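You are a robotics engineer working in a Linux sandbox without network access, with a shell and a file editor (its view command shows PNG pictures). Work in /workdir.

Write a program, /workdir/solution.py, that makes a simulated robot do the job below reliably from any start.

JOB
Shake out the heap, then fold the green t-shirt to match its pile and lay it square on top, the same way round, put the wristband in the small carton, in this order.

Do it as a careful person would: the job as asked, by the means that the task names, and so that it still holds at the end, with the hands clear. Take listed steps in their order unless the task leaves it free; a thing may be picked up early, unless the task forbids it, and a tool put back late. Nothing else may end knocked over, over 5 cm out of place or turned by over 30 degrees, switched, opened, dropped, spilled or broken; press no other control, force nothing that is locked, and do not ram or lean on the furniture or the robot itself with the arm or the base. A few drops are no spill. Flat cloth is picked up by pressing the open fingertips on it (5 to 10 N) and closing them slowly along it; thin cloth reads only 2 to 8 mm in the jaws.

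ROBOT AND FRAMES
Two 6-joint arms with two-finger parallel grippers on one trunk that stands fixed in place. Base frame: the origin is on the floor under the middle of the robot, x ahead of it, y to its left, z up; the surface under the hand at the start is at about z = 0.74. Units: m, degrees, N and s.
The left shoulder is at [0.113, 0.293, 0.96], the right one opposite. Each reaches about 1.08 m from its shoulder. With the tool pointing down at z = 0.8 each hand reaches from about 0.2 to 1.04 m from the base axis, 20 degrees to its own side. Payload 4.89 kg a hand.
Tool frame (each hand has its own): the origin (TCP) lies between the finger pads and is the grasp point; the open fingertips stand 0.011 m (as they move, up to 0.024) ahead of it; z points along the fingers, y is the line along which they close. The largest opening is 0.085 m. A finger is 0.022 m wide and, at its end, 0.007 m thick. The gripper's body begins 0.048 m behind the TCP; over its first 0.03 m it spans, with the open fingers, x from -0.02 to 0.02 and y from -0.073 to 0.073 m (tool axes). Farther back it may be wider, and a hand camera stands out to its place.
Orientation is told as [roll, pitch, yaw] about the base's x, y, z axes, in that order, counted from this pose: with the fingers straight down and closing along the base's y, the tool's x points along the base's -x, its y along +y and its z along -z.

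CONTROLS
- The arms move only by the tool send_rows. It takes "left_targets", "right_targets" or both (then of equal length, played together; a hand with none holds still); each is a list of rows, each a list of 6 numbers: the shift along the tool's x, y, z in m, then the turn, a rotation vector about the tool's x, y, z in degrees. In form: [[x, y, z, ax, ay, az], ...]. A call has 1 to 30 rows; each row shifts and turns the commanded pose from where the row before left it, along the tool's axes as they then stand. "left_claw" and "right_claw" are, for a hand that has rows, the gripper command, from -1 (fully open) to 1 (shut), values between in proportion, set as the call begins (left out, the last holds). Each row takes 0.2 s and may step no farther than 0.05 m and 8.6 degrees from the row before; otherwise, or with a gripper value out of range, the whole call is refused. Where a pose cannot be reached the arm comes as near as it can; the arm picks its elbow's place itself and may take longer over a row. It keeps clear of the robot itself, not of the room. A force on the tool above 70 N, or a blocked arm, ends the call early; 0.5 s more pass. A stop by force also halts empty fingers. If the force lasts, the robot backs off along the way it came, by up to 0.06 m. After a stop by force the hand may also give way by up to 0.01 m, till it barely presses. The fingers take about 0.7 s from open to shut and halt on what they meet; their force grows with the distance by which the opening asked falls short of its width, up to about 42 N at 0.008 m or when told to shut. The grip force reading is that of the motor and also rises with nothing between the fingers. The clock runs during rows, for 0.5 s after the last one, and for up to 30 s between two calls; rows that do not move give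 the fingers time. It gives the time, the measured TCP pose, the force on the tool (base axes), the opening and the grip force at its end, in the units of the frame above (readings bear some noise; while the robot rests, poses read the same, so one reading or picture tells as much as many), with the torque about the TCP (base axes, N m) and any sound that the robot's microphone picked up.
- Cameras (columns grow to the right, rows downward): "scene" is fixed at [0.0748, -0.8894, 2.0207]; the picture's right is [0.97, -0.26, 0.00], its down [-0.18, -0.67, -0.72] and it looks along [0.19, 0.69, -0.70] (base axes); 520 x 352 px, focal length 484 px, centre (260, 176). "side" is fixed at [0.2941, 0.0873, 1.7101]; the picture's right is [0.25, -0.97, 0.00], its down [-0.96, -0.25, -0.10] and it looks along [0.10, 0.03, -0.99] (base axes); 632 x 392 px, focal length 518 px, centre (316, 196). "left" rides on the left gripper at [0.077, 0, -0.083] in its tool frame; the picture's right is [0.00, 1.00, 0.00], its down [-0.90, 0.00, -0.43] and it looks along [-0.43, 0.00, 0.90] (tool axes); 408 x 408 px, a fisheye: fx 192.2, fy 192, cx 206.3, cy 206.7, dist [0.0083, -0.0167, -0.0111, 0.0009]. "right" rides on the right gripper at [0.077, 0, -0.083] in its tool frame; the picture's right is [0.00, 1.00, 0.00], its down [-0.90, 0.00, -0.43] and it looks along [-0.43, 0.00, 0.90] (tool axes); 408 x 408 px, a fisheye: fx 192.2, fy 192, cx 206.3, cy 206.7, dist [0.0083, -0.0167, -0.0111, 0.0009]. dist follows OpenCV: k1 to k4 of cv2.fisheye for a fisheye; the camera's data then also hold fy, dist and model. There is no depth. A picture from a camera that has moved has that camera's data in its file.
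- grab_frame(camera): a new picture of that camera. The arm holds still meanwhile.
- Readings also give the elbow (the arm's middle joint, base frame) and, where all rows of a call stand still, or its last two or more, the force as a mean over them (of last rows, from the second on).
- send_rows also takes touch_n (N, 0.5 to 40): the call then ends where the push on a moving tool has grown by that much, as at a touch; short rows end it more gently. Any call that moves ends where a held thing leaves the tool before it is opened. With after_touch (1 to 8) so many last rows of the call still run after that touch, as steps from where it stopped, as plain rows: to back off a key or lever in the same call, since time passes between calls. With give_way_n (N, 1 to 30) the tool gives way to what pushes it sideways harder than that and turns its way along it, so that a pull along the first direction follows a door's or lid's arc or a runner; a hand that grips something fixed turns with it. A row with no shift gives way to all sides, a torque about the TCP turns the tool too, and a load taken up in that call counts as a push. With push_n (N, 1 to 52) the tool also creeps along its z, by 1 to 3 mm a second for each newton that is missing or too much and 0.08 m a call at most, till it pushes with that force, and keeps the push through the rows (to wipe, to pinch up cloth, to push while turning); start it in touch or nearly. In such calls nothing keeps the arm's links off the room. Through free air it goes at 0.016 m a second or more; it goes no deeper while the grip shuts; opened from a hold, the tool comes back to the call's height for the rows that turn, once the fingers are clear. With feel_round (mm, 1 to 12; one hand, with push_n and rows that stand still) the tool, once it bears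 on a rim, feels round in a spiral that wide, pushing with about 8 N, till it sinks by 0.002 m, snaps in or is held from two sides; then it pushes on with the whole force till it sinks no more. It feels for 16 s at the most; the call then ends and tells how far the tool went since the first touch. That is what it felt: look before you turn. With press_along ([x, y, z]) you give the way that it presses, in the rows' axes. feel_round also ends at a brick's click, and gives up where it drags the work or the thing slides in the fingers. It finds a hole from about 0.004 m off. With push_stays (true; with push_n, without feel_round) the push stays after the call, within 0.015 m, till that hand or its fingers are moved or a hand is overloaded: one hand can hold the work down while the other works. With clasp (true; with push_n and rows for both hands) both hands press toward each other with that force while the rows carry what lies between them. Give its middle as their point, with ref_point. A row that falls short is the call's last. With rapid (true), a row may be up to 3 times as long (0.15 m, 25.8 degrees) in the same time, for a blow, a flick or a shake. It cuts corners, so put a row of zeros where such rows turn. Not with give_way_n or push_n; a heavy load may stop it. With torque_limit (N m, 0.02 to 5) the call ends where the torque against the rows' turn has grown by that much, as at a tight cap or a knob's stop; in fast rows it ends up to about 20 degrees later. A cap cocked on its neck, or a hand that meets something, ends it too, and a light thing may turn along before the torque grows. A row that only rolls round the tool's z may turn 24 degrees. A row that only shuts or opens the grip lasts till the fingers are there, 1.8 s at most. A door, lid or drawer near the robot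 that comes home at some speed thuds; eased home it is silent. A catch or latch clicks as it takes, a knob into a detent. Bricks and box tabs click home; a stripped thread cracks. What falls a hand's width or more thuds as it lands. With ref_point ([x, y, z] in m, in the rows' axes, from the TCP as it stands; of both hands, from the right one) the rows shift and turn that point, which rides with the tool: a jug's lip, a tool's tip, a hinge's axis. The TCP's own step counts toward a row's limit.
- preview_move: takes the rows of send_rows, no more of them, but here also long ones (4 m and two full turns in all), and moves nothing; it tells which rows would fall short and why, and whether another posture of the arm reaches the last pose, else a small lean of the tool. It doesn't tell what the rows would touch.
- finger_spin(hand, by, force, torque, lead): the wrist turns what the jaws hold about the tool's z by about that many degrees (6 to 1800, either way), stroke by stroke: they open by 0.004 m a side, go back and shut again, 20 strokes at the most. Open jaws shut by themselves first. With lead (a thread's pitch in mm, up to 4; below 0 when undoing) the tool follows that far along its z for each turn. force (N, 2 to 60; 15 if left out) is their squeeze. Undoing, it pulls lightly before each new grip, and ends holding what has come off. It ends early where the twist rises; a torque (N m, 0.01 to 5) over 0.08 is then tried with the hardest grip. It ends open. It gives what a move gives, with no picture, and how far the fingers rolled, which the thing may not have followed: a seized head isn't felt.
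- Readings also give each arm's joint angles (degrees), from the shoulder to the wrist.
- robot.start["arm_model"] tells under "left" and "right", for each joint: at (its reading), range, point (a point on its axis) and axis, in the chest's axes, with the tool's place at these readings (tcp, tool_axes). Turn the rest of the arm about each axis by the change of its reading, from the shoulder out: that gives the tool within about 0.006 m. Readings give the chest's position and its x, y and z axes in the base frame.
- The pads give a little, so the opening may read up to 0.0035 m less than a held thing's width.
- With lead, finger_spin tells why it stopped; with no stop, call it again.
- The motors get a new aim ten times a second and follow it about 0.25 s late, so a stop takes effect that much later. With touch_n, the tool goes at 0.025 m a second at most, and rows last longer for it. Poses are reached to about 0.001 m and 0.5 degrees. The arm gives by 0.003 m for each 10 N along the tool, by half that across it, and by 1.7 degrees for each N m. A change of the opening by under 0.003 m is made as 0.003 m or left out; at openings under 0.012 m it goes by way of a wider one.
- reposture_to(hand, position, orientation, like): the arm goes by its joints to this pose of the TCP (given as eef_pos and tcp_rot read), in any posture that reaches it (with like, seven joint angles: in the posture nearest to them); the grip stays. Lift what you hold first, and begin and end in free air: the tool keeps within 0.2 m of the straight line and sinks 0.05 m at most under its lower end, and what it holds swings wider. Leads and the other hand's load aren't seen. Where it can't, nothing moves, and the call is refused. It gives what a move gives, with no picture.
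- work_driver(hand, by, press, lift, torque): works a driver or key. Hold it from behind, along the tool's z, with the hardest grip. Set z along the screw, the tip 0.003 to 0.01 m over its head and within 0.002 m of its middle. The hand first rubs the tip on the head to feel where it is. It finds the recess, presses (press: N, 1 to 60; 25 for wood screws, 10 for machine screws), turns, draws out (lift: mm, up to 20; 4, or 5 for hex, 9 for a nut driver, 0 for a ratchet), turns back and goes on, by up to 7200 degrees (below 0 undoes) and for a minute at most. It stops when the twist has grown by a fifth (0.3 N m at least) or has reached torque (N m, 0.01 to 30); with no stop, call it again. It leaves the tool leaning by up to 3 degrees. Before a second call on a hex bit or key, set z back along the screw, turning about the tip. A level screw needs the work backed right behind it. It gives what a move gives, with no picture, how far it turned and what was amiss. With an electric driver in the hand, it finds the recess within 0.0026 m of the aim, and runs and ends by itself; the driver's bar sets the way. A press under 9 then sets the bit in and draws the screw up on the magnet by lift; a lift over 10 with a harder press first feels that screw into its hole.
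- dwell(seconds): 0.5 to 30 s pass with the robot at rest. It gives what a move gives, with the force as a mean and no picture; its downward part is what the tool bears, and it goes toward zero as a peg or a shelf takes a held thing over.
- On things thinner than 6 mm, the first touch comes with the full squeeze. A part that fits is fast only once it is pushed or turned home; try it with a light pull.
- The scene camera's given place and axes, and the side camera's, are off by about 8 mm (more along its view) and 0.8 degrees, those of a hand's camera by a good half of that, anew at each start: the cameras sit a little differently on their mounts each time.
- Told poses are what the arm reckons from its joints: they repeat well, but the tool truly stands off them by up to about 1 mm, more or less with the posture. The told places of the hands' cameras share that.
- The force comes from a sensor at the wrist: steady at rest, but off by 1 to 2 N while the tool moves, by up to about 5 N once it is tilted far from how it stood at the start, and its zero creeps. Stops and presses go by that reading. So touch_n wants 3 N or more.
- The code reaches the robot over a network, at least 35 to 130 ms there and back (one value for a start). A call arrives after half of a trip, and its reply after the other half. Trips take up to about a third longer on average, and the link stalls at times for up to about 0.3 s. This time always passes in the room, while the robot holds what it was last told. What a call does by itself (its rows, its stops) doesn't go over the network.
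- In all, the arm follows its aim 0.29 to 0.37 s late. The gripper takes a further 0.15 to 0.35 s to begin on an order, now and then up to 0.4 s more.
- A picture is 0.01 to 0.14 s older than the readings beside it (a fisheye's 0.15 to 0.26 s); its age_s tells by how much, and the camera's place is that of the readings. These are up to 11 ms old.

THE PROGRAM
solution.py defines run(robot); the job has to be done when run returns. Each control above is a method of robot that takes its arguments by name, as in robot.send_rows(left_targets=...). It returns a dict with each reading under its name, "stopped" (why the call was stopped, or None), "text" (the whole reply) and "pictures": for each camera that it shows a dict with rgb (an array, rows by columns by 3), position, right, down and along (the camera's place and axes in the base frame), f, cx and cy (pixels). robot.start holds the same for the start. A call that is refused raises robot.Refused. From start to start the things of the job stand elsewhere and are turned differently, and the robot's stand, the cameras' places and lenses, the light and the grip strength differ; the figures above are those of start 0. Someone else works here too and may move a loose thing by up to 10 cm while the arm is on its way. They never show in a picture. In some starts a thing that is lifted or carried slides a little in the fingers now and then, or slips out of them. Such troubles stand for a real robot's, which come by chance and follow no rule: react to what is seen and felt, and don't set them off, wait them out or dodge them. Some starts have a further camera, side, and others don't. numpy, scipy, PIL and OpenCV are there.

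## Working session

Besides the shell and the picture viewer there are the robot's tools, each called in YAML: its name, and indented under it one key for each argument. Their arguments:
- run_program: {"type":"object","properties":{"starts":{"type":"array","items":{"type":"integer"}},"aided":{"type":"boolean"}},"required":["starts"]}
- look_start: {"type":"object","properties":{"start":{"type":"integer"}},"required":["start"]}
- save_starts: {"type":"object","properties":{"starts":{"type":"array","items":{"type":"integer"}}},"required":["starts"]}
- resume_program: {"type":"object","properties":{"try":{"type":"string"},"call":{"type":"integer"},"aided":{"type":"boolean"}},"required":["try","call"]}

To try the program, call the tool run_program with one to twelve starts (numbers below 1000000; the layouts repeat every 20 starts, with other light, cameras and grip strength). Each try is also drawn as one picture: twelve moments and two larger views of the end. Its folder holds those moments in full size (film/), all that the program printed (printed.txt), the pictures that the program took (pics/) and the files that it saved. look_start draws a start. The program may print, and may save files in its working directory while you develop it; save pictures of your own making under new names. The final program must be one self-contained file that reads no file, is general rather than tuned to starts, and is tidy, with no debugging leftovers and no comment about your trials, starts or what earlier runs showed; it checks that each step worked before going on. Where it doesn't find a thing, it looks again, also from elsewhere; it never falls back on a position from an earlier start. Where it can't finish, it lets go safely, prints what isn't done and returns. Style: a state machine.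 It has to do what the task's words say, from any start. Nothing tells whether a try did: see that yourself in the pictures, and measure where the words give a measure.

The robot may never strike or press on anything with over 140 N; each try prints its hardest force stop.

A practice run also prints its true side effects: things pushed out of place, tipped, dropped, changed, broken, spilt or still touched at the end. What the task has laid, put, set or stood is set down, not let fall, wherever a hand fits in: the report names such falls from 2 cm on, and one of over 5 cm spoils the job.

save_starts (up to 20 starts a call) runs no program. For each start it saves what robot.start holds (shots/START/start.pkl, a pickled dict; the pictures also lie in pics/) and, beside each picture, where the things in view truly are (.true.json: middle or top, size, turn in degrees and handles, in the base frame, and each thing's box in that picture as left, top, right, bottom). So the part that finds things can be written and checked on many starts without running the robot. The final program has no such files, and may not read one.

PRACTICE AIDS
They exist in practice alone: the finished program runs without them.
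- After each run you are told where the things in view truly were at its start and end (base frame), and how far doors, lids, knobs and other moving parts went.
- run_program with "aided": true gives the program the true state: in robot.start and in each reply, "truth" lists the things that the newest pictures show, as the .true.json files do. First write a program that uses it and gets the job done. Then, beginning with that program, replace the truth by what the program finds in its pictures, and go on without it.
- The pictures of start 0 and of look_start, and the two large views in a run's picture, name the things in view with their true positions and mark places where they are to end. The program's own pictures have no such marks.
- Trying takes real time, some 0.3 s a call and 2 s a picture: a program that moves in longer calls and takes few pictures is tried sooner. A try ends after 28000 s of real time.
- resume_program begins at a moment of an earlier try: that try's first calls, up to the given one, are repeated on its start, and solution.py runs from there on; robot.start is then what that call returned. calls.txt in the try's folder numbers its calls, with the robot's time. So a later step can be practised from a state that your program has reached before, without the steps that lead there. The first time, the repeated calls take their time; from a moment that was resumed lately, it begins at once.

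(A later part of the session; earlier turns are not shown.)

```bash
cd /workdir; cat src/60_job.py
```

```text
# ----------------------------------------------------------------------- job

class Job:
    """The state machine: each state does one step, checks it and returns the next state."""

    def __init__(self, robot):
        self.room = Room()
        self.arms = Arms(robot, self.room)
        self.middle = 0.0                   # y of the middle of the free room on the table
        self.things = np.zeros((0, 2))      # outlines that the fingers keep away from
        self.held = np.zeros((0, 2))        # where the hands last held the cloth
        self.pile = self.pile_size = self.pile_top = self.print_size = None
        self.view = self.shirt = self.layout = self.carton = None
        self.grips, self.sides = {}, []     # the pinches and the folds that come next
        self.tries, self.spreads, self.tugged = Counter(), 0, False
        self.steps_done, self.neat = 0, False

    def run(self):
        state = self.survey
        state = self.resumed(state)  #DEV
        while state:
            self.tries[state.__name__] += 1
            self.checkpoint(state)  #DEV
            if state.__name__ in ("shake", "unstack") + ("spread",) * bool(EXPERIMENT) and self.arms.reading["time_s"] > TIME_CAP: break  #DEV
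            if self.tries[state.__name__] > PATIENCE.get(state.__name__, 8):
                break
            try:
                state = state()
            except Setback as setback:
                print(f"{state.__name__}: {setback}")
                say("SETBACK", setback)  #DEV
                self.let_go()
                state = self.survey if self.pile_top is None else self.assess if self.steps_done < 3 else self.take_band
        self.let_go()
        undone = [step for k, step in enumerate(STEPS) if k >= self.steps_done or (k == 2 and not self.neat)]
        print("Not done: " + "; ".join(undone) if undone else "Done.")

    # ------------------------------------------------------------ moves

    def look_pose(self, hand):
        x, y = (0.32 + TUG * self.tugged, 0.05) if hand == "left" else (0.32, -0.41)
        return np.array([self.room.front + x, self.middle + y, self.room.table + 0.41]), tool()

    def aside(self, hand="left"):
        """Where a hand waits while the other one works in the middle."""
        y = self.room.left - 0.2 if hand == "left" else self.middle - 0.55
        return np.array([self.room.near + 0.28, y, self.room.table + 0.36]), tool()

    def over(self, point, height, axes):
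        """The left hand's station at a height over a point of the table."""
        return {"left": self.arms.eased("left", at(point, self.room.table + height), axes)}

    def withdraw(self, *hands):
        """Takes the hands up and to where their cameras overlook the table."""
        arms, room = self.arms, self.room
        bounds = (([0.0, -1.0, room.table + 0.12], 2.0), ([0.4, -1.0, room.table + 0.2], [room.front + 0.42, 1.0, 2.0]))
        clear = [{h: arms.eased(h, np.clip(arms.position(h), low, high), arms.axes(h)) for h in hands}
                 for low, high in bounds]
        arms.move(*clear, {h: self.look_pose(h) for h in hands}, step=FAST)

    def set_down(self, hands):
        """Lowers what the hands hold: the t-shirt in the middle of the table, the wristband where it was taken."""
        arms, room = self.arms, self.room
        empty = [hand for hand in HANDS if hand not in hands]
        if empty:
            arms.set_jaws(empty, PINCH)
            arms.move(arms.shifted(empty, 0.06 * UP), {hand: self.aside(hand) for hand in empty}, step=FAST)
        centre = np.mean([arms.position(hand) for hand in hands], 0)
        grips = {hand: (arms.position(hand) - centre, arms.axes(hand)) for hand in hands}
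        if self.steps_done < 3:
            way = [(room.front + 0.25, centre[1], 0.5), (room.front + 0.25, self.middle, 0.5),
                   (room.front + 0.4, self.middle, 0.1), (room.front + 0.4, self.middle, 0.035)]
        else:
            way = [(*centre[:2], 0.13), (*self.held[0], 0.13), (*self.held[0], 0.03)]
        stations = [{hand: arms.eased(hand, [x, y, room.table + z] + offset, axes)
                     for hand, (offset, axes) in grips.items()} for x, y, z in way]
        arms.move(*stations[:-1])
        arms.move(stations[-1], touch_n=6.0)

    def let_go(self):
        """Sets down what the hands hold and takes them clear, as far as that can be done."""
        arms = self.arms
        for _ in range(2):
            with suppress(Setback):
                if any(arms.holds(hand) for hand in HANDS):
                    self.set_down([hand for hand in HANDS if arms.holds(hand)])
                break
        if arms.gripping:
            with suppress(Setback):
                widest = max(arms.opening(hand) for hand in arms.gripping)
                arms.set_jaws(list(arms.gripping), min(max(PINCH, widest + 0.012), MAX_OPENING))
        for hands in (HANDS, HANDS[:1], HANDS[1:], HANDS[:1]):
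            if any(np.linalg.norm(arms.position(h) - self.look_pose(h)[0]) > 0.01 for h in hands):
                with suppress(Setback):
                    self.withdraw(*hands)

    def pinch_poses(self, grips, yaws, inset=0.005, height=0.0, lean=0.0):
        """A grip is a point of the cloth's edge and the direction into the cloth; the jaws close along it."""
        poses = {}
        for hand, (point, inward) in grips.items():
            axes = tool(yaws[hand] + wrap(bearing(inward) - 90 - yaws[hand], 180), inward, lean)
            outward = self.arms.outward(hand, point)
            sideways = outward - (outward @ inward) * inward
            tips = at(point + inset * inward, self.room.table + height)
            poses[hand] = self.arms.eased(hand, tips - TIP * axes[:, 2], axes,
                                          sideways if np.linalg.norm(sideways) > 0.5 else outward, (0.0, 0.11))
        return poses

    def pinch(self, grips, yaws=AHEAD, opening=0.035, inset=0.005, height=0.0, lean=0.0, least=0.001):
        """Pinches edges of the cloth, and tries once more, further in, with a hand that has got too little."""
        arms = self.arms
        for attempt in range(2):
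            poses = self.pinch_poses(grips, yaws, inset + 0.01 * attempt, height, lean)
            arms.move(*descent(poses, 0.04 if attempt else 0.11), jaws={hand: opening for hand in grips})
            arms.set_jaws(grips, 0.0, gripping=True)
            grips = {hand: grip for hand, grip in grips.items() if arms.opening(hand) < least}
            if not grips:
                return
            arms.set_jaws(grips, 0.012)
            arms.move(arms.shifted(grips, 0.04 * UP))
        raise Setback("the cloth was missed")

    def check_grip(self, *hands):
        if not all(self.arms.holds(hand) for hand in hands):
            raise Setback("it slipped out of the fingers")

    def release(self, *hands):
        self.check_grip(*hands)
        self.arms.set_jaws(hands, PINCH)
        self.withdraw(*hands)

    def abreast(self, centre, z, span, yaws, lean=0.0, turned=0.0):
        """Both hands side by side on a level line."""
        half = heading(90 + turned) * span / 2
        return {hand: self.arms.eased(hand, at(centre + SIDE[hand] * half, z),
                                      tool(yaws[hand] + turned, heading(turned), lean)) for hand in HANDS}

    def stretch(self, centre, z, span, yaws, longest):
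        """Parts the hands till the cloth between them is taut, and gives their distance."""
        arms = self.arms
        while span < longest:
            span += 0.015
            arms.move(self.abreast(centre, z, span, yaws))
            self.check_grip(*HANDS)
            if (arms.force("right") - arms.force("left"))[1] > 2 * TAUT:
                break
        return span

    def arc(self, starts, targets, way, lean):
        """The stations that carry pinched edges over the cloth to their targets, which lie toward way."""
        stations = []
        for share, rise, tilt in ARC:
            stations.append({})
            for hand, (start, axes) in starts.items():
                start = start + TIP * axes[:, 2]
                path = targets[hand] - start
                skew = wrap(bearing(axes[:, 1]) - bearing(way), 180)
                axes = leant(turn(UP, -2 * skew * share) @ axes, -way, tilt * lean)
                tip = start + share * path + (0.008 * (1 - share) + rise * np.linalg.norm(path) / 2) * UP
                stations[-1][hand] = self.arms.eased(hand, tip - TIP * axes[:, 2], axes)
        return stations

    def turn_over(self, targets, way, lean):
        """Lays the pinched edges down at their targets and slips off them."""
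        arms = self.arms
        upright = {hand: tool(bearing(arms.axes(hand)[:, 1]) - 90) for hand in HANDS}
        arms.move(*self.arc(arms.pose, targets, way, lean), step=0.035)
        self.check_grip(*HANDS)
        arms.set_jaws(HANDS, 0.02)
        arms.move(*(arms.shifted(HANDS, by) for by in (at(0.03 * way, 0.025), at(0.035 * way, 0.05))), step=0.03)
        up = at(-0.04 * way, 0.05)
        arms.move({hand: arms.eased(hand, arms.position(hand) + up, upright[hand]) for hand in HANDS}, step=FAST)
        self.withdraw(*HANDS)

    def shake_and_draw(self):
        """Shakes what the right hand holds and draws it out along the table, to find its lowest end."""
        arms, room = self.arms, self.room
        self.spreads, self.tugged = 0, False
        top = np.array([0.55, 0.0, room.table + 0.55])
        back = min(0.0, room.far - SHELF_DEPTH - 0.1 - arms.position("right")[0])
        stations = [arms.shifted(["right"], [back, 0.0, 0.15]), {"right": (top, tool()), "step": FAST}, {"rows": 1}]
        for drop in (0.1, 0.0) * 2:
            stations += [{"right": (top - drop * UP, tool()), "step": 0.12}, {"rows": 1}]
        arms.move(*stations)
        self.check_grip("right")
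        self.steps_done = 0
        end = np.array([room.near + 0.47, self.middle - 0.41, room.table + 0.05])
        arms.move({"right": (end, tool()), "left": self.look_pose("left")})
        self.check_grip("right")
        shirt = self.find_shirt()
        point = shirt.outline[np.argmax(np.linalg.norm(shirt.outline - end[:2], axis=1))]
        self.grips = {"left": (point, unit(shirt.inward(point) + unit(end[:2] - point)))}
        say("line", np.linalg.norm(point - end[:2]).round(3))  #DEV
        if np.linalg.norm(point - end[:2]) > 0.41:
            return self.pull_apart
        self.held = end[None, :2]
        self.release("right")
        return self.assess

    # ------------------------------------------------------------ looks

    def look(self, hand="left", height=0.003):
        self.view = TopView(self.arms.picture(hand), self.room.table + height)
        return self.view

    def on_table(self):
        return (GRID[..., 0] > self.room.near + 0.006) & (GRID[..., 1] < self.room.left - 0.006)

    def find_table(self):
        view, room = self.look(), self.room
        room.near, room.left = table_edges(view)
        room.far = room.near + TABLE_DEPTH
        return view

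    def find_pile(self):
        """Looks for the pile from above, and keeps a frame at its middle that heads toward the collar."""
        view = self.look("right", (self.pile_top or self.room.table + 0.04) - self.room.table)
        for patch in sorted(patches(view.cloth(), 0.03), key=lambda patch: patch.centre[1]):
            frame, size = boxed(patch.outline)
            alike = max(size) < 0.29 if self.pile_top is None else np.abs(size - self.pile_size).max() < 0.012
            if alike and patch.area > 0.82 * np.prod(size) and patch.centre[1] < self.middle - 0.2:
                self.pile = frame = centred(patch, frame, np.linspace(-0.08, 0.08, 17)).frame
                if self.pile_top is None:
                    self.pile_size, self.print_size = size, len(print_of(view, patch))
                say("pile", frame.origin.round(3), round(frame.angle, 1), size.round(3), [(t["centre"], t["yaw"] + 90) for t in self.arms.truth or [] if t["name"].startswith("folded")])  #DEV
                return True
        return False

    def find_room(self, view):
        """Finds the middle of the free room between the pile and the other things in a view."""
        things = patches((band_mask(view) | carton_mask(view)) & self.on_table(), 0.001)
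        if things:
            outlines = np.vstack([thing.outline[::4] for thing in things])
            self.things = view.raised(outlines, self.room.table + THING_HEIGHT)
            self.middle = (self.things[:, 1].min() + corners(self.pile, self.pile_size)[:, 1].max()) / 2
        return bool(things)

    def find_shirt(self, hand="left", height=0.003):
        """The largest piece of cloth in a camera's view that is not the pile."""
        view = self.look(hand, height)
        rim = corners(self.pile, self.pile_size + 0.012)
        hull = cv2.convexHull(np.vstack([rim, view.lowered(rim, self.pile_top)]).astype(np.float32))[:, 0]
        found = patches(grown(grown(view.cloth() & ~filled(hull), -0.004), 0.004), 0.008)
        self.shirt = found[0] if found else None
        self.draw()  #DEV
        if not found:
            raise Setback("the t-shirt is not in view")
        return self.shirt

    def cloth_near(self, hand, point, height):
        """The piece of cloth in a camera's view that lies nearest to a point."""
        found = patches(self.look(hand, height).cloth(), 0.008)
        if not found:
            raise Setback("no cloth is in view")
        return min(found, key=lambda patch: np.linalg.norm(patch.centre - point))

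    def find_thing(self, mask_of, least_area, name):
        """The footprint of a thing in the left camera's view: what its foot and its top have in common."""
        view = self.look("left", THING_HEIGHT / 2)
        mask = mask_of(view) & self.on_table()
        if self.arms.holds("left"):
            mask &= ~view.behind(self.arms.position("left") - 0.01 * UP, 0.05)
        for patch in patches(grown(grown(mask, -0.002), 0.002), least_area):
            hull = cv2.convexHull(patch.outline.astype(np.float32))[:, 0]
            foot, top = (filled(view.raised(hull, self.room.table + height)) for height in (0.0, THING_HEIGHT))
            for footprint in patches(foot & top, least_area / 2):
                self.shirt = None; self.draw(footprint.outline[::3], name=name)  #DEV
                say(name, footprint.centre.round(3), boxed(footprint.outline)[1].round(3), round(boxed(footprint.outline)[0].angle), [t.get("centre") for t in self.arms.truth or [] if name in t["name"]])  #DEV
                return footprint
        raise Setback(f"the {name} is not in view")

    def height_at(self, hand, point, expected):
        """Feels for the height of what lies under a point."""
        arms = self.arms
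        arms.move({hand: (at(point, expected + TIP + 0.03), tool())}, step=FAST, jaws={hand: 0.0})
        if not arms.move({hand: (at(point, expected + TIP - 0.03), tool())}, step=0.003, touch_n=4.0):
< truncated lines 277-466 >
...0.045
        ends = np.array([layout.cuff(side), frame.world([side * layout.edge(side, along), along])])
        ends[0] += way * np.clip(0.046 - self.clearance(ends[:1])[0], 0.0, 0.05)
        self.draw(ends, name="g")  #DEV
        goals = crease.world(mirrored(crease.own(ends)) + mirrored(FOLD_ALLOWANCE, side))
        heights = self.room.table + np.array([0.02 if self.sides else 0.03, 0.012])
        for hands, lean in ((HANDS[::side], 45), (HANDS[::side], 35), (HANDS[::-side], 45), (HANDS[::side], 25)):
            grips = {hand: (end, way) for hand, end in zip(hands, ends)}
            targets = {hand: at(goal, height) for hand, goal, height in zip(hands, goals, heights)}
            poses = self.pinch_poses(grips, AHEAD)
            if self.arms.can(*descent(poses, 0.11), *self.arc(poses, targets, way, lean), margin=0.03):
                break
        say("hands", hands, lean)  #DEV
        self.pinch(grips)
        self.turn_over(targets, way, lean)
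        shirt, (across, along) = self.find_shirt(), layout.outline.T
        stays = (side * across < 0) | ((side * across < half - 0.05) & (along > 0.3))
        self.layout = layout = Layout(shirt, snapped(shirt, frame, layout.outline[stays][::3]))
        alongs = np.arange(0.06, 0.45, 0.02)
        errors = [layout.edge(side, along) for along in alongs] - (half - np.tan(np.radians(TAPER)) * (alongs - 0.06))
        say("moved", (layout.frame.origin - frame.origin).round(3), round(layout.frame.angle - frame.angle, 1), "crease", round(half, 3), (1000 * errors).round().astype(int).tolist())  #DEV
        if STOP_AFTER == "sides" and not self.sides: return None  #DEV
        if np.abs(errors).max() > 0.022:
            raise Setback("the side is not folded straight")
        return self.fold_side if self.sides else self.fold_hem

    def fold_hem(self):
        """Folds the hem up to the shoulders."""
        layout = folded_layout(self.find_shirt())
        frame = layout.frame
        say("strip", frame.origin.round(3), round(frame.angle, 1), layout.size.round(3), round(layout.patch.area / np.prod(layout.size), 3))  #DEV
        ends = np.array([[across, layout.end(across)] for across in (HEM_SPAN / 2, -HEM_SPAN / 2)])
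        goals = ends * [1, -1] + [0.0, ends[:, 1].mean() + layout.outline[:, 1].min() + HEM_SHORT]
        self.pinch({hand: (end, -frame.along) for hand, end in zip(HANDS, frame.world(ends))},
                   INWARD, opening=PINCH, inset=0.01, height=0.001)
        self.turn_over({hand: at(goal, self.room.table + 0.022) for hand, goal in zip(HANDS, frame.world(goals))},
                       -frame.along, 25)
        return self.stack

    def stack(self):
        """Takes the folded t-shirt by its fold and draws it onto the pile, so that its front comes up."""
        arms, room = self.arms, self.room
        if not self.find_pile():
            raise Setback("the pile is not in view")
        above = at([room.front + 0.25, self.middle], room.table + 0.36)
        arms.move({"left": self.aside(), "right": (above, tool())}, step=FAST)
        layout = folded_layout(self.find_shirt("right", 0.016))
        frame, length = layout.frame, layout.size[1]
        self.draw(corners(frame, layout.size), name="p")  #DEV
        say("package", frame.origin.round(3), round(frame.angle, 1), layout.size.round(3), round(layout.patch.area / np.prod(layout.size), 3))  #DEV
        usual, farthest = layout.reaches()  #DEV
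        say("sticks", (farthest - usual).round(3))  #DEV
        excess = layout.size - ROUNDING * self.pile_size - [WIDER / 2, 0.0]
        if np.abs(excess).max() > 0.026 or layout.patch.area < 0.83 * np.prod(layout.size):
            raise Setback("the t-shirt is not folded square")
        self.steps_done = 2
        across = {hand: SIDE[hand] * FOLD_SPAN / 2 for hand in HANDS}
        self.pinch({hand: (frame.world([across[hand], layout.end(across[hand])]), -frame.along) for hand in HANDS},
                   INWARD, **FOLD_PINCH)

        def holding(place, along, z, splays=(20, 20), lean=0.0):
            """The middles of the pads at a place, the fingers splayed toward each other and leant toward the robot."""
            poses, slant = {}, np.sin(np.radians(lean))
            for hand, splay in zip(HANDS, splays):
                inward = -SIDE[hand] * place.across
                axes = leant(tool(place.angle + INWARD[hand], -place.along, lean), inward, splay)
                pads = at(place.world([across[hand], along + 0.04 * slant]), z + 0.02 * slant)
                poses[hand] = arms.eased(hand, pads - TIP / 2 * axes[:, 2], axes, inward)
            return poses

        pile = Frame(self.pile.world([SETTLING[0], 0.0]), self.pile.angle + SETTLING[1])
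        top, end = self.pile_top, FOLD_HELD - length / 2
        hanging, low = top + length + 0.02, (25, 0)
        arms.move(holding(frame, length / 2 - 0.03, room.table + 0.07, (0, 0)),
                  holding(frame, 0.02, hanging - 0.08, (10, 10)), holding(frame, 0.04, hanging),
                  holding(pile, length / 2 + 0.03, hanging), {"rows": 9})
        self.check_grip(*HANDS)
        for lean in range(5, 46, 5):
            laying = [holding(pile, length / 2 + 0.01, hanging - 0.045),
                      holding(pile, 0.0, top + 0.01 + length / 2, (20, 10), lean / 2),
                      holding(pile, end + 0.03, top + 0.06, low, lean),
                      holding(pile, end, top + 0.03, low, lean)]
            back = np.sin(np.radians(lean - 10))
            leaving = [holding(pile, end + 0.035 * back, top + 0.06, low, lean),
                       holding(pile, end + 0.02 + 0.08 * back, top + 0.1, low, lean),
                       holding(pile, 0.05, top + 0.16, low)]
            if arms.can(*laying, *leaving, margin=0.024):
                break
        say("lean", lean)  #DEV
        arms.move(*laying, step=0.03)
        self.check_grip(*HANDS)
        arms.set_jaws(HANDS, 0.028)
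        arms.move(*leaving, step=0.025)
        self.withdraw(*HANDS)
        return self.inspect

    def inspect(self):
        """Checks from above that the t-shirt lies smooth and square on the pile, front up."""
        stack = self.cloth_near("right", self.pile.origin, self.pile_top - self.room.table + 0.02)
        view = self.view

        def placed(points):
            """Where points of the view lie on the t-shirt, which is thickest at its fold."""
            return view.raised(points, view.z - 0.125 * self.pile.own(points)[:, 1:])

        usual, farthest = Layout(patches(filled(placed(stack.outline)), 0)[0], self.pile).reaches()
        printed = self.pile.own(placed(print_of(view, stack)))
        creases = np.sum(self.pile.own(creases_of(view, stack))[:, 1] < 0.055) * CELL ** 2
        edges = np.tile(ROUNDING * self.pile_size / 2, 2)
        self.shirt = stack; self.draw(corners(self.pile, self.pile_size), creases_of(view, stack).reshape(-1, 2), name="i")  #DEV
        say("beyond l f r n", (farthest - edges).round(3), "sticks", (farthest - usual).round(3), "print", len(printed), self.print_size, printed.mean(0).round(3) if len(printed) else "", "creases", round(creases / CELL ** 2))  #DEV
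        self.judge()  #DEV
        if STOP_AFTER == "inspect": return None  #DEV
        self.neat = ((farthest - edges).max() < 0.018 and (farthest - usual).max() < 0.014 and creases < 0.00025
                     and len(printed) > 0.8 * self.print_size and np.abs(printed.mean(0) - PRINT).max() < 0.022)
        if not self.neat and self.tries["inspect"] < 4:
            print("inspect: the t-shirt does not lie neatly on the pile and is done again")
            return self.unstack
        self.steps_done = 3
        return self.take_band

    def overlook(self):
        """Looks for the carton and the wristband, from a different place at each try."""
        x, y, z = ([0.28, 0.33, 0.36], [0.36, 0.25, 0.41], [0.24, 0.13, 0.41])[(self.tries["take_band"] - 1) % 3]
        self.arms.move(self.over([self.room.near + x, self.middle + y], z, tool()), step=FAST)
        return self.find_thing(carton_mask, 0.004, "carton"), self.find_thing(band_mask, 0.0008, "wristband")

    def band_grip(self, place):
        """The yaw and opening that keep both fingers on the wristband's side of the carton's wall, and their room."""
        side = np.sign(self.carton.distance(place[None])[0])
        opening = MAX_OPENING if side > 0 else 0.07
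        tips = np.array([[1, 1], [1, -1], [-1, 1], [-1, -1]]) * [opening / 2 + 0.008, 0.011]
        rooms = {yaw: min(0.03, *side * self.carton.distance(Frame(place, yaw).world(tips)))
                 for yaw in range(-90, 91, 5)}
        yaw = max(rooms, key=lambda yaw: rooms[yaw] - 5e-5 * abs(yaw))
        return yaw, opening, rooms[yaw]

    def take_band(self):
        """Takes the wristband from above, with the fingers on the sides that are clear of the carton."""
        arms = self.arms
        self.carton, band = self.overlook()
        place = band.centre
        for _ in range(4):
            arms.move(self.over(place + [CAMERA_OUT, 0.0], 0.14, tool()), step=FAST, jaws={"left": MAX_OPENING})
            aimed, place = place, self.find_thing(band_mask, 0.0008, "wristband").centre
            if np.linalg.norm(place - aimed) < 0.02:
                break
        yaw, opening, room = self.band_grip(place)
        say("grip", yaw, opening, round(room, 3))  #DEV
        if room < 0.007:
            if not self.in_carton(place):
                raise Setback("there is no room for the fingers")
            print("The wristband has slipped into the carton, too near its wall to be taken up again.")
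            self.steps_done = 4
            return None
        self.held = place[None]
        _, axes = arms.eased("left", at(place, self.room.table + 0.03), tool(yaw), headroom=(0.0, 0.1))
        arms.move(dict(self.over(place, 0.12, axes), step=FAST), self.over(place, 0.08, axes), jaws={"left": opening})
        if arms.move(self.over(place, 0.03, axes), step=0.005, touch_n=5.0):
            raise Setback("a finger came down on something")
        arms.set_jaws(["left"], 0.0, gripping=True)
        if not arms.holds("left"):
            raise Setback("the wristband was missed")
        return self.put_band

    def in_carton(self, point):
        return self.carton.distance(point[None])[0] < -0.015

    def put_band(self):
        """Sets the wristband down in the middle of the carton."""
        arms, table = self.arms, self.room.table
        frame, size = boxed(self.carton.outline)
        held, yaw = arms.axes("left"), bearing(arms.axes("left")[:, 1]) - 90
        arms.move(self.over(arms.position("left"), 0.125, held), step=0.03)
        for _ in range(4):
            arms.move(self.over(frame.origin + [0.1, 0.0], 0.18, tool()), step=0.035)
            self.check_grip("left")
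            aimed, (frame, seen) = frame.origin, boxed(self.find_thing(carton_mask, 0.003, "carton").outline)
            if max(seen) > max(size) + 0.03:
                raise Setback("the carton does not stand on the table")
            if np.linalg.norm(frame.origin - aimed) < 0.015:
                break
        axes = turn(UP, wrap(frame.angle + (0 if seen[0] > seen[1] else 90), 180) - yaw) @ held
        arms.move(self.over(frame.origin, 0.12, axes), step=0.035)
        arms.move(self.over(frame.origin, 0.024, axes), step=0.005, touch_n=4.0)
        if arms.position("left")[2] > table + 0.063:
            return self.put_band
        arms.set_jaws(["left"], min(arms.opening("left") + 0.012, MAX_OPENING))
        arms.move(self.over(frame.origin, 0.17, axes))
        self.carton, band = self.overlook()
        if not self.in_carton(band.centre):
            return self.take_band
        self.steps_done = 4
        return None

    def resumed(self, state):  #DEV
        import glob  #DEV
        start = self.arms.reading  #DEV
        self.number = int(np.argmin(np.linalg.norm(np.array(LAYOUTS) - start["left_eef_pos"], axis=1)))  #DEV
        chosen = variant(self.number, start["time_s"] > 0.5); globals().update(chosen); say("variant", chosen)  #DEV
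        if start["time_s"] > 0.5:  #DEV
            for name in sorted(glob.glob("/workdir/runs/%s*pkl" % (RESUME_FROM or "*/ck_")))[::-1]:  #DEV
                key = pickle.load(open(name, "rb"))  #DEV
                if RESUME_FROM in name and (RESUME_STATE or abs(key[0] - start["time_s"]) < 1.5 and np.allclose(key[1], start["left_eef_pos"] + start["right_eef_pos"], atol=0.002)):  #DEV
                    say("resumed from", name)  #DEV
                    vars(self.room).update(key[3]); vars(self).update({k: Frame(*v[1:]) if isinstance(v, tuple) and isinstance(v[0], str) else v for k, v in key[4].items()})  #DEV
                    self.tries = Counter(); self.arms.truth = None  #DEV
                    return getattr(self, RESUME_STATE or {"fold_side": "assess", "spread": "assess", "shake": "assess"}.get(key[2], key[2]))  #DEV
            raise RuntimeError("no checkpoint")  #DEV
        return state  #DEV

    def checkpoint(self, state):  #DEV
        r = self.arms.reading  #DEV
        say("==", state.__name__, "t", r["time_s"], "calls", self.arms.calls)  #DEV
        keep = {k: ("F", v.origin, v.angle) if isinstance(v, Frame) else v for k, v in vars(self).items() if k not in ("room", "arms", "view", "shirt", "shoulders", "tries", "layout", "carton")}  #DEV
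        pickle.dump((r["time_s"], list(r["left_eef_pos"]) + list(r["right_eef_pos"]), state.__name__, vars(self.room), keep), open("ck_%03d.pkl" % self.arms.calls, "wb"))  #DEV

    def judge(self):  #DEV
        T = {t["name"]: t for t in (self.arms.truth or [])[::-1]}  #DEV
        if "green t-shirt" in T and "folded green t-shirt" in T:  #DEV
            p, t = T["folded green t-shirt"], T["green t-shirt"]; f = Frame(p["centre"], p["yaw"] + 90); mm = lambda x: (1000 * f.own(x)).round().astype(int).tolist()  #DEV
            say("TRUE pile", p["centre"], p["yaw"] + 90, "centre", mm(t["centre"]), "corners", mm(t["corners"]), "neck", mm(t["neck"]), "z", t["centre"][2], t["top_z"], t["neck"][2], "own", mm(t["own_corners"]))  #DEV

    def draw(self, *marks, name=""):  #DEV
        im = np.clip(self.view.colour[:, :, ::-1] * 200, 0, 255).astype("u1").copy()  #DEV
        T = [t for t in self.arms.truth or [] if t["name"] == "green t-shirt"]  #DEV
        if T: say("   truth", {k: v for k, v in T[0].items() if k not in ("box", "name", "corners")})  #DEV
        for pts, col, rad in ([(self.shirt.outline[::3], (255, 0, 0), 0)] if self.shirt else []) + [(m, (0, 0, 255), 1) for m in marks] + [(np.array(t["own_corners"] + [t["neck"]])[:, :2], (0, 255, 255), 2) for t in T if "own_corners" in t]:  #DEV
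            for p in np.atleast_2d(to_cell(pts)): cv2.circle(im, (int(round(p[0])), int(round(p[1]))), rad, col, -1)  #DEV
        cv2.imwrite("v%03d%s.png" % (self.arms.calls, name), im[70:490, 140:690])  #DEV


def run(robot):
    Job(robot).run()
```

```bash
cd /workdir; sed -n 275,470p src/60_job.py
```

```text
        arms.move({hand: (at(point, expected + TIP + 0.03), tool())}, step=FAST, jaws={hand: 0.0})
        if not arms.move({hand: (at(point, expected + TIP - 0.03), tool())}, step=0.003, touch_n=4.0):
            raise Setback("nothing was felt")
        return arms.position(hand)[2] - SHUT_TIP + GIVE * arms.force(hand)[2]

    def clearance(self, points):
        """How far points lie from the pile, the other things and the table's near edge."""
        from_pile = (np.abs(self.pile.own(points)) - self.pile_size / 2).max(1)
        from_things = np.linalg.norm(points[:, None] - self.things, axis=2).min(1)
        return np.minimum.reduce([from_pile, from_things, points[:, 0] - self.room.near + 0.02])

    # ------------------------------------------------------------ states

    def survey(self):
        """Finds the cameras' heights, the table, the pile and the free room between it and the other things."""
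        arms, room = self.arms, self.room
        self.middle = (-0.04, 0.03, -0.1)[(self.tries["survey"] - 1) % 3]
        arms.move({h: self.look_pose(h) for h in HANDS}, step=FAST, jaws={h: MAX_OPENING for h in HANDS})
        for hand in HANDS:
            camera = arms.picture(hand)
            position, axes = arms.measured(hand)
            error = mount_error(camera, position + OPEN_TIP * axes[:, 2], axes)
            say("mount", hand, round(1000 * error, 1))  #DEV
            if abs(error) < 0.03:
                arms.camera_error[hand][2] -= error
        view = self.find_table()
        if not (self.find_pile() and self.find_room(view)):
            return self.survey
        above = self.view
        arms.move(arms.shifted(["right"], [0.0, 0.17, 0.0]), step=FAST)
        top = height_between(above, self.look("right", 0.04), corners(self.pile, 0.8 * self.pile_size))
        room.table = self.height_at("right", [room.near + 0.48, self.middle - 0.15], room.table)
        self.pile_top = max(top, room.table + LEAST_PILE)
        self.withdraw(*HANDS)
        say("room", vars(room), "middle", self.middle, "left", self.things[:, 1].min(), "pile top", top)  #DEV
        return self.calibrate

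    def calibrate(self):
        """Finds how far the cameras sit off their told places: what one sees from a spot shifts as its hand turns."""
        arms = self.arms
        marks = {"left": self.find_shirt().centre, "right": self.pile.origin}
        seen = []
        for yaws in (AHEAD, INWARD):
            arms.move({hand: (at(marks[hand] + CAMERA_OUT * heading(yaw), self.room.table + 0.38), tool(yaw))
                       for hand, yaw in yaws.items()}, step=FAST)
            seen.append({hand: self.cloth_near(hand, marks[hand], 0.04).centre for hand in HANDS})
        for hand in HANDS:
            error = np.linalg.solve((tool() - tool(INWARD[hand]))[:2, :2], seen[0][hand] - seen[1][hand])
            say("camera", hand, (1000 * error).round(1))  #DEV
            if np.linalg.norm(error) < 0.02:
                arms.camera_error[hand][:2] += error
        self.withdraw(*HANDS)
        self.find_table()
        return self.assess

    def assess(self):
        """Looks how the t-shirt lies and chooses the next step toward having it flat and on its face."""
        self.find_pile()
        try:
            shirt = self.find_shirt()
            self.find_room(self.view)
        except Setback:
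            if self.steps_done == 2:
                return self.inspect
            shirt = self.find_shirt("right")
        if self.clearance(shirt.outline).max() < 0.045:
            return self.unstack
        self.steps_done = 0
        frame, costs, shoulders = find_shoulders(shirt)
        face_up = len(print_of(self.view, shirt)) * CELL ** 2 > 0.00008
        known = shirt.area > 0.07 and abs(frame.angle) < 62 and (costs @ SHOULDER_WEIGHTS < 2.6 or body_line(shirt))
        self.draw(frame.world(traced(NECKLINE + [SEAM])[0]), print_of(self.view, shirt)[::20].reshape(-1, 2), name="a")  #DEV
        say("assess area %.3f" % shirt.area, "costs", costs.round(2), round(costs @ SHOULDER_WEIGHTS, 2), frame.origin.round(3), round(frame.angle), "face_up", face_up)  #DEV
        if shirt.area > 0.14 and not face_up:
            self.layout = spread_layout(shirt, frame.origin)
            if self.layout.is_wide():
                if EXPERIMENT and not self.tugged: return self.tug  #DEV
                if EXPERIMENT: self.spreads = 0  #DEV
                else:  #DEV
                  pass  #DEV
                if self.layout.is_smooth(0.013 if self.tugged else 0.007) and not EXPERIMENT:
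                    self.sides, self.steps_done, self.spreads = [1, -1], 1, 2
                    return self.fold_side
                if not self.tugged:
                    return self.tug
        if known and not face_up and self.spreads < 2:
            seam = np.subtract(SEAM, COLLAR)
            self.grips = {hand: (shirt.nearest(shoulder.world(mirrored(seam, SIDE[hand]))), shoulder.along)
                          for hand, shoulder in zip(HANDS, shoulders)}
            if self.clearance(np.array([point for point, _ in self.grips.values()])).min() > 0.025:
                return self.spread
        self.grips = {"right": self.loose_end(frame.world(mirrored([HEM, ARM], 1 if face_up else -1)) if known else [])}
        return self.shake

    def loose_end(self, wanted):
        """A far, sharp end of the cloth that the right hand can pinch: near a wanted point, else one not held last.

        Of two ends that are alike it takes the right one, from which the cloth hangs out along its diagonal."""
        shirt, outline = self.shirt, self.shirt.outline
        sharp = np.array([np.mean(shirt.distance(point + RING) > 0) for point in outline])
        fresh = np.linalg.norm(outline[:, None] - self.held, axis=2).min(1, initial=1.0) > 0.12
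        merit = np.linalg.norm(outline - shirt.centre, axis=1) + 0.6 * sharp - 0.25 * outline[:, 1]
        merit += fresh + 8 * (self.clearance(outline) > 0.045)
        for point, reach, worth in zip(wanted, (0.11, 0.05), (4, 2)):
            merit += worth * (np.linalg.norm(outline - point, axis=1) < reach)
        for _ in range(6):
            point = outline[np.argmax(merit)]
            poses = self.pinch_poses({"right": (point, shirt.inward(point))}, AHEAD)
            if self.arms.can({"left": self.aside()}, *descent(poses, 0.11), margin=0.015):
                break
            merit[np.linalg.norm(outline - point, axis=1) < 0.06] -= 20
        return point, shirt.inward(point)

    def shake(self):
        """Takes the heap by one end and shakes it out.

        Whether the cloth will come to lie on its face depends on which of its sides the right hand takes."""
        self.arms.move({"left": self.aside()}, step=FAST)
        self.held = np.vstack([self.held, self.grips["right"][0]])
        self.pinch(self.grips, opening=PINCH, inset=0.01)
        return self.shake_and_draw()

    def unstack(self):
        """Takes a t-shirt that does not lie well on the pile off again, to begin anew."""
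        self.arms.move({"left": self.aside()}, step=FAST)
        self.pinch({"right": (self.pile.world([0.02, 0.0]), self.pile.along)}, {"right": -60.0}, opening=PINCH,
                   height=self.pile_top - self.room.table + 0.008)
        return self.shake_and_draw()

    def pull_apart(self):
        """Takes the end that hung lowest in the other hand, and lays the cloth down taut."""
        arms, room = self.arms, self.room
        self.pinch(self.grips)
        span = np.linalg.norm(arms.position("left") - arms.position("right")) + 0.01
        y, high = self.middle - 0.03, room.table + 0.42
        centre = np.array([room.front + 0.20, y])
        arms.move(arms.shifted(HANDS, 0.15 * UP), self.abreast(centre, high, span, AHEAD))
        span = self.stretch(centre, high, span, AHEAD, 0.58)
        arms.move(self.abreast([room.front + 0.11, y], high - 0.04, span, AHEAD), {"rows": 1},
                  self.abreast([room.front + 0.44, y], room.table + 0.07, span, AHEAD),
                  self.abreast([room.front + 0.50, y], room.table + 0.035, span, AHEAD))
        self.held = np.array([arms.position(hand)[:2] for hand in HANDS])
        self.release(*HANDS)
        return self.assess

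    def spread(self):
        """Takes the t-shirt by its shoulders, shakes it and lays it out on its face, the collar near."""
        arms, room = self.arms, self.room
        self.spreads, self.tugged = self.spreads + 1, False
        V = EXPERIMENT[(self.tries["spread"] + self.number) % len(EXPERIMENT)] if EXPERIMENT else {}; say("V", V)  #DEV
        line = self.grips["left"][0] - self.grips["right"][0]
        turned = wrap(bearing(line) - 90)
        self.pinch(self.grips, {hand: INWARD[hand] + turned for hand in HANDS}, inset=V.get("inset", 0.005))
        self.held = np.zeros((0, 2))
        centre, high, span = np.array([room.near + 0.33, self.middle]), room.table + 0.5, np.linalg.norm(line) - 0.01
        arms.move(arms.shifted(HANDS, 0.12 * UP), self.abreast(centre, high - 0.2, span, INWARD, turned=turned / 2),
                  self.abreast(centre, high, span, INWARD))
        span = self.stretch(centre, high, span, INWARD, span + 0.08)
        say("span", round(span, 3), round(np.linalg.norm(line), 3))  #DEV
        stations = []
        for swing in (0.05, -0.05, 0.05, 0.0):
            swung = self.abreast(centre + [swing, 0], high - abs(swing), span, INWARD)
            stations += [dict(swung, step=0.13), {"rows": 1}]
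        arms.move(*stations, {"rows": 3})
        self.check_grip(*HANDS)
        for short in (0.0, 0.01, 0.02, 0.04):
            laying = [self.abreast([x, self.middle], room.table + z, span, INWARD, lean) for x, z, lean in (
                (room.near + 0.44 - short, 0.48, 45), (room.front + 0.60 - short, 0.46, 56),
                *[(room.front + x, z, l) for x, z, l in V.get("end", [(0.16, 0.07, 10), (0.10, 0.033, 0)])])]
            if arms.can(*laying):
                break
        say("short", short)  #DEV
        arms.move(*laying)
        self.release(*HANDS)
        return self.assess

    def tug(self):
        """Draws the t-shirt away by its hem, which pulls out ridges and a collar that is turned under."""
        arms, layout = self.arms, self.layout
        frame, self.tugged = layout.frame, True
        ends = frame.world([[across, layout.end(across)] for across in (0.1, -0.1)])
        self.pinch({hand: (end, -frame.along) for hand, end in zip(HANDS, ends)}, INWARD, height=0.001)
        arms.move(*(arms.shifted(HANDS, at(way * frame.along, 0.008)) for way in (0.01, TUG)), step=0.015)
        self.release(*HANDS)
        return self.assess

    def fold_side(self):
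        """Folds one side in, by its sleeve and near its corner of the hem."""
        layout, side = self.layout, self.sides.pop(0)
        frame, half = layout.frame, self.pile_size[0] / 2 + WIDER
        crease = Frame(frame.world([side * half, 0.06]), frame.angle - side * TAPER)
        way, along = -side * frame.across, layout.end(side * 0.14) - 0.045
        ends = np.array([layout.cuff(side), frame.world([side * layout.edge(side, along), along])])
        ends[0] += way * np.clip(0.046 - self.clearance(ends[:1])[0], 0.0, 0.05)
        self.draw(ends, name="g")  #DEV
        goals = crease.world(mirrored(crease.own(ends)) + mirrored(FOLD_ALLOWANCE, side))
```

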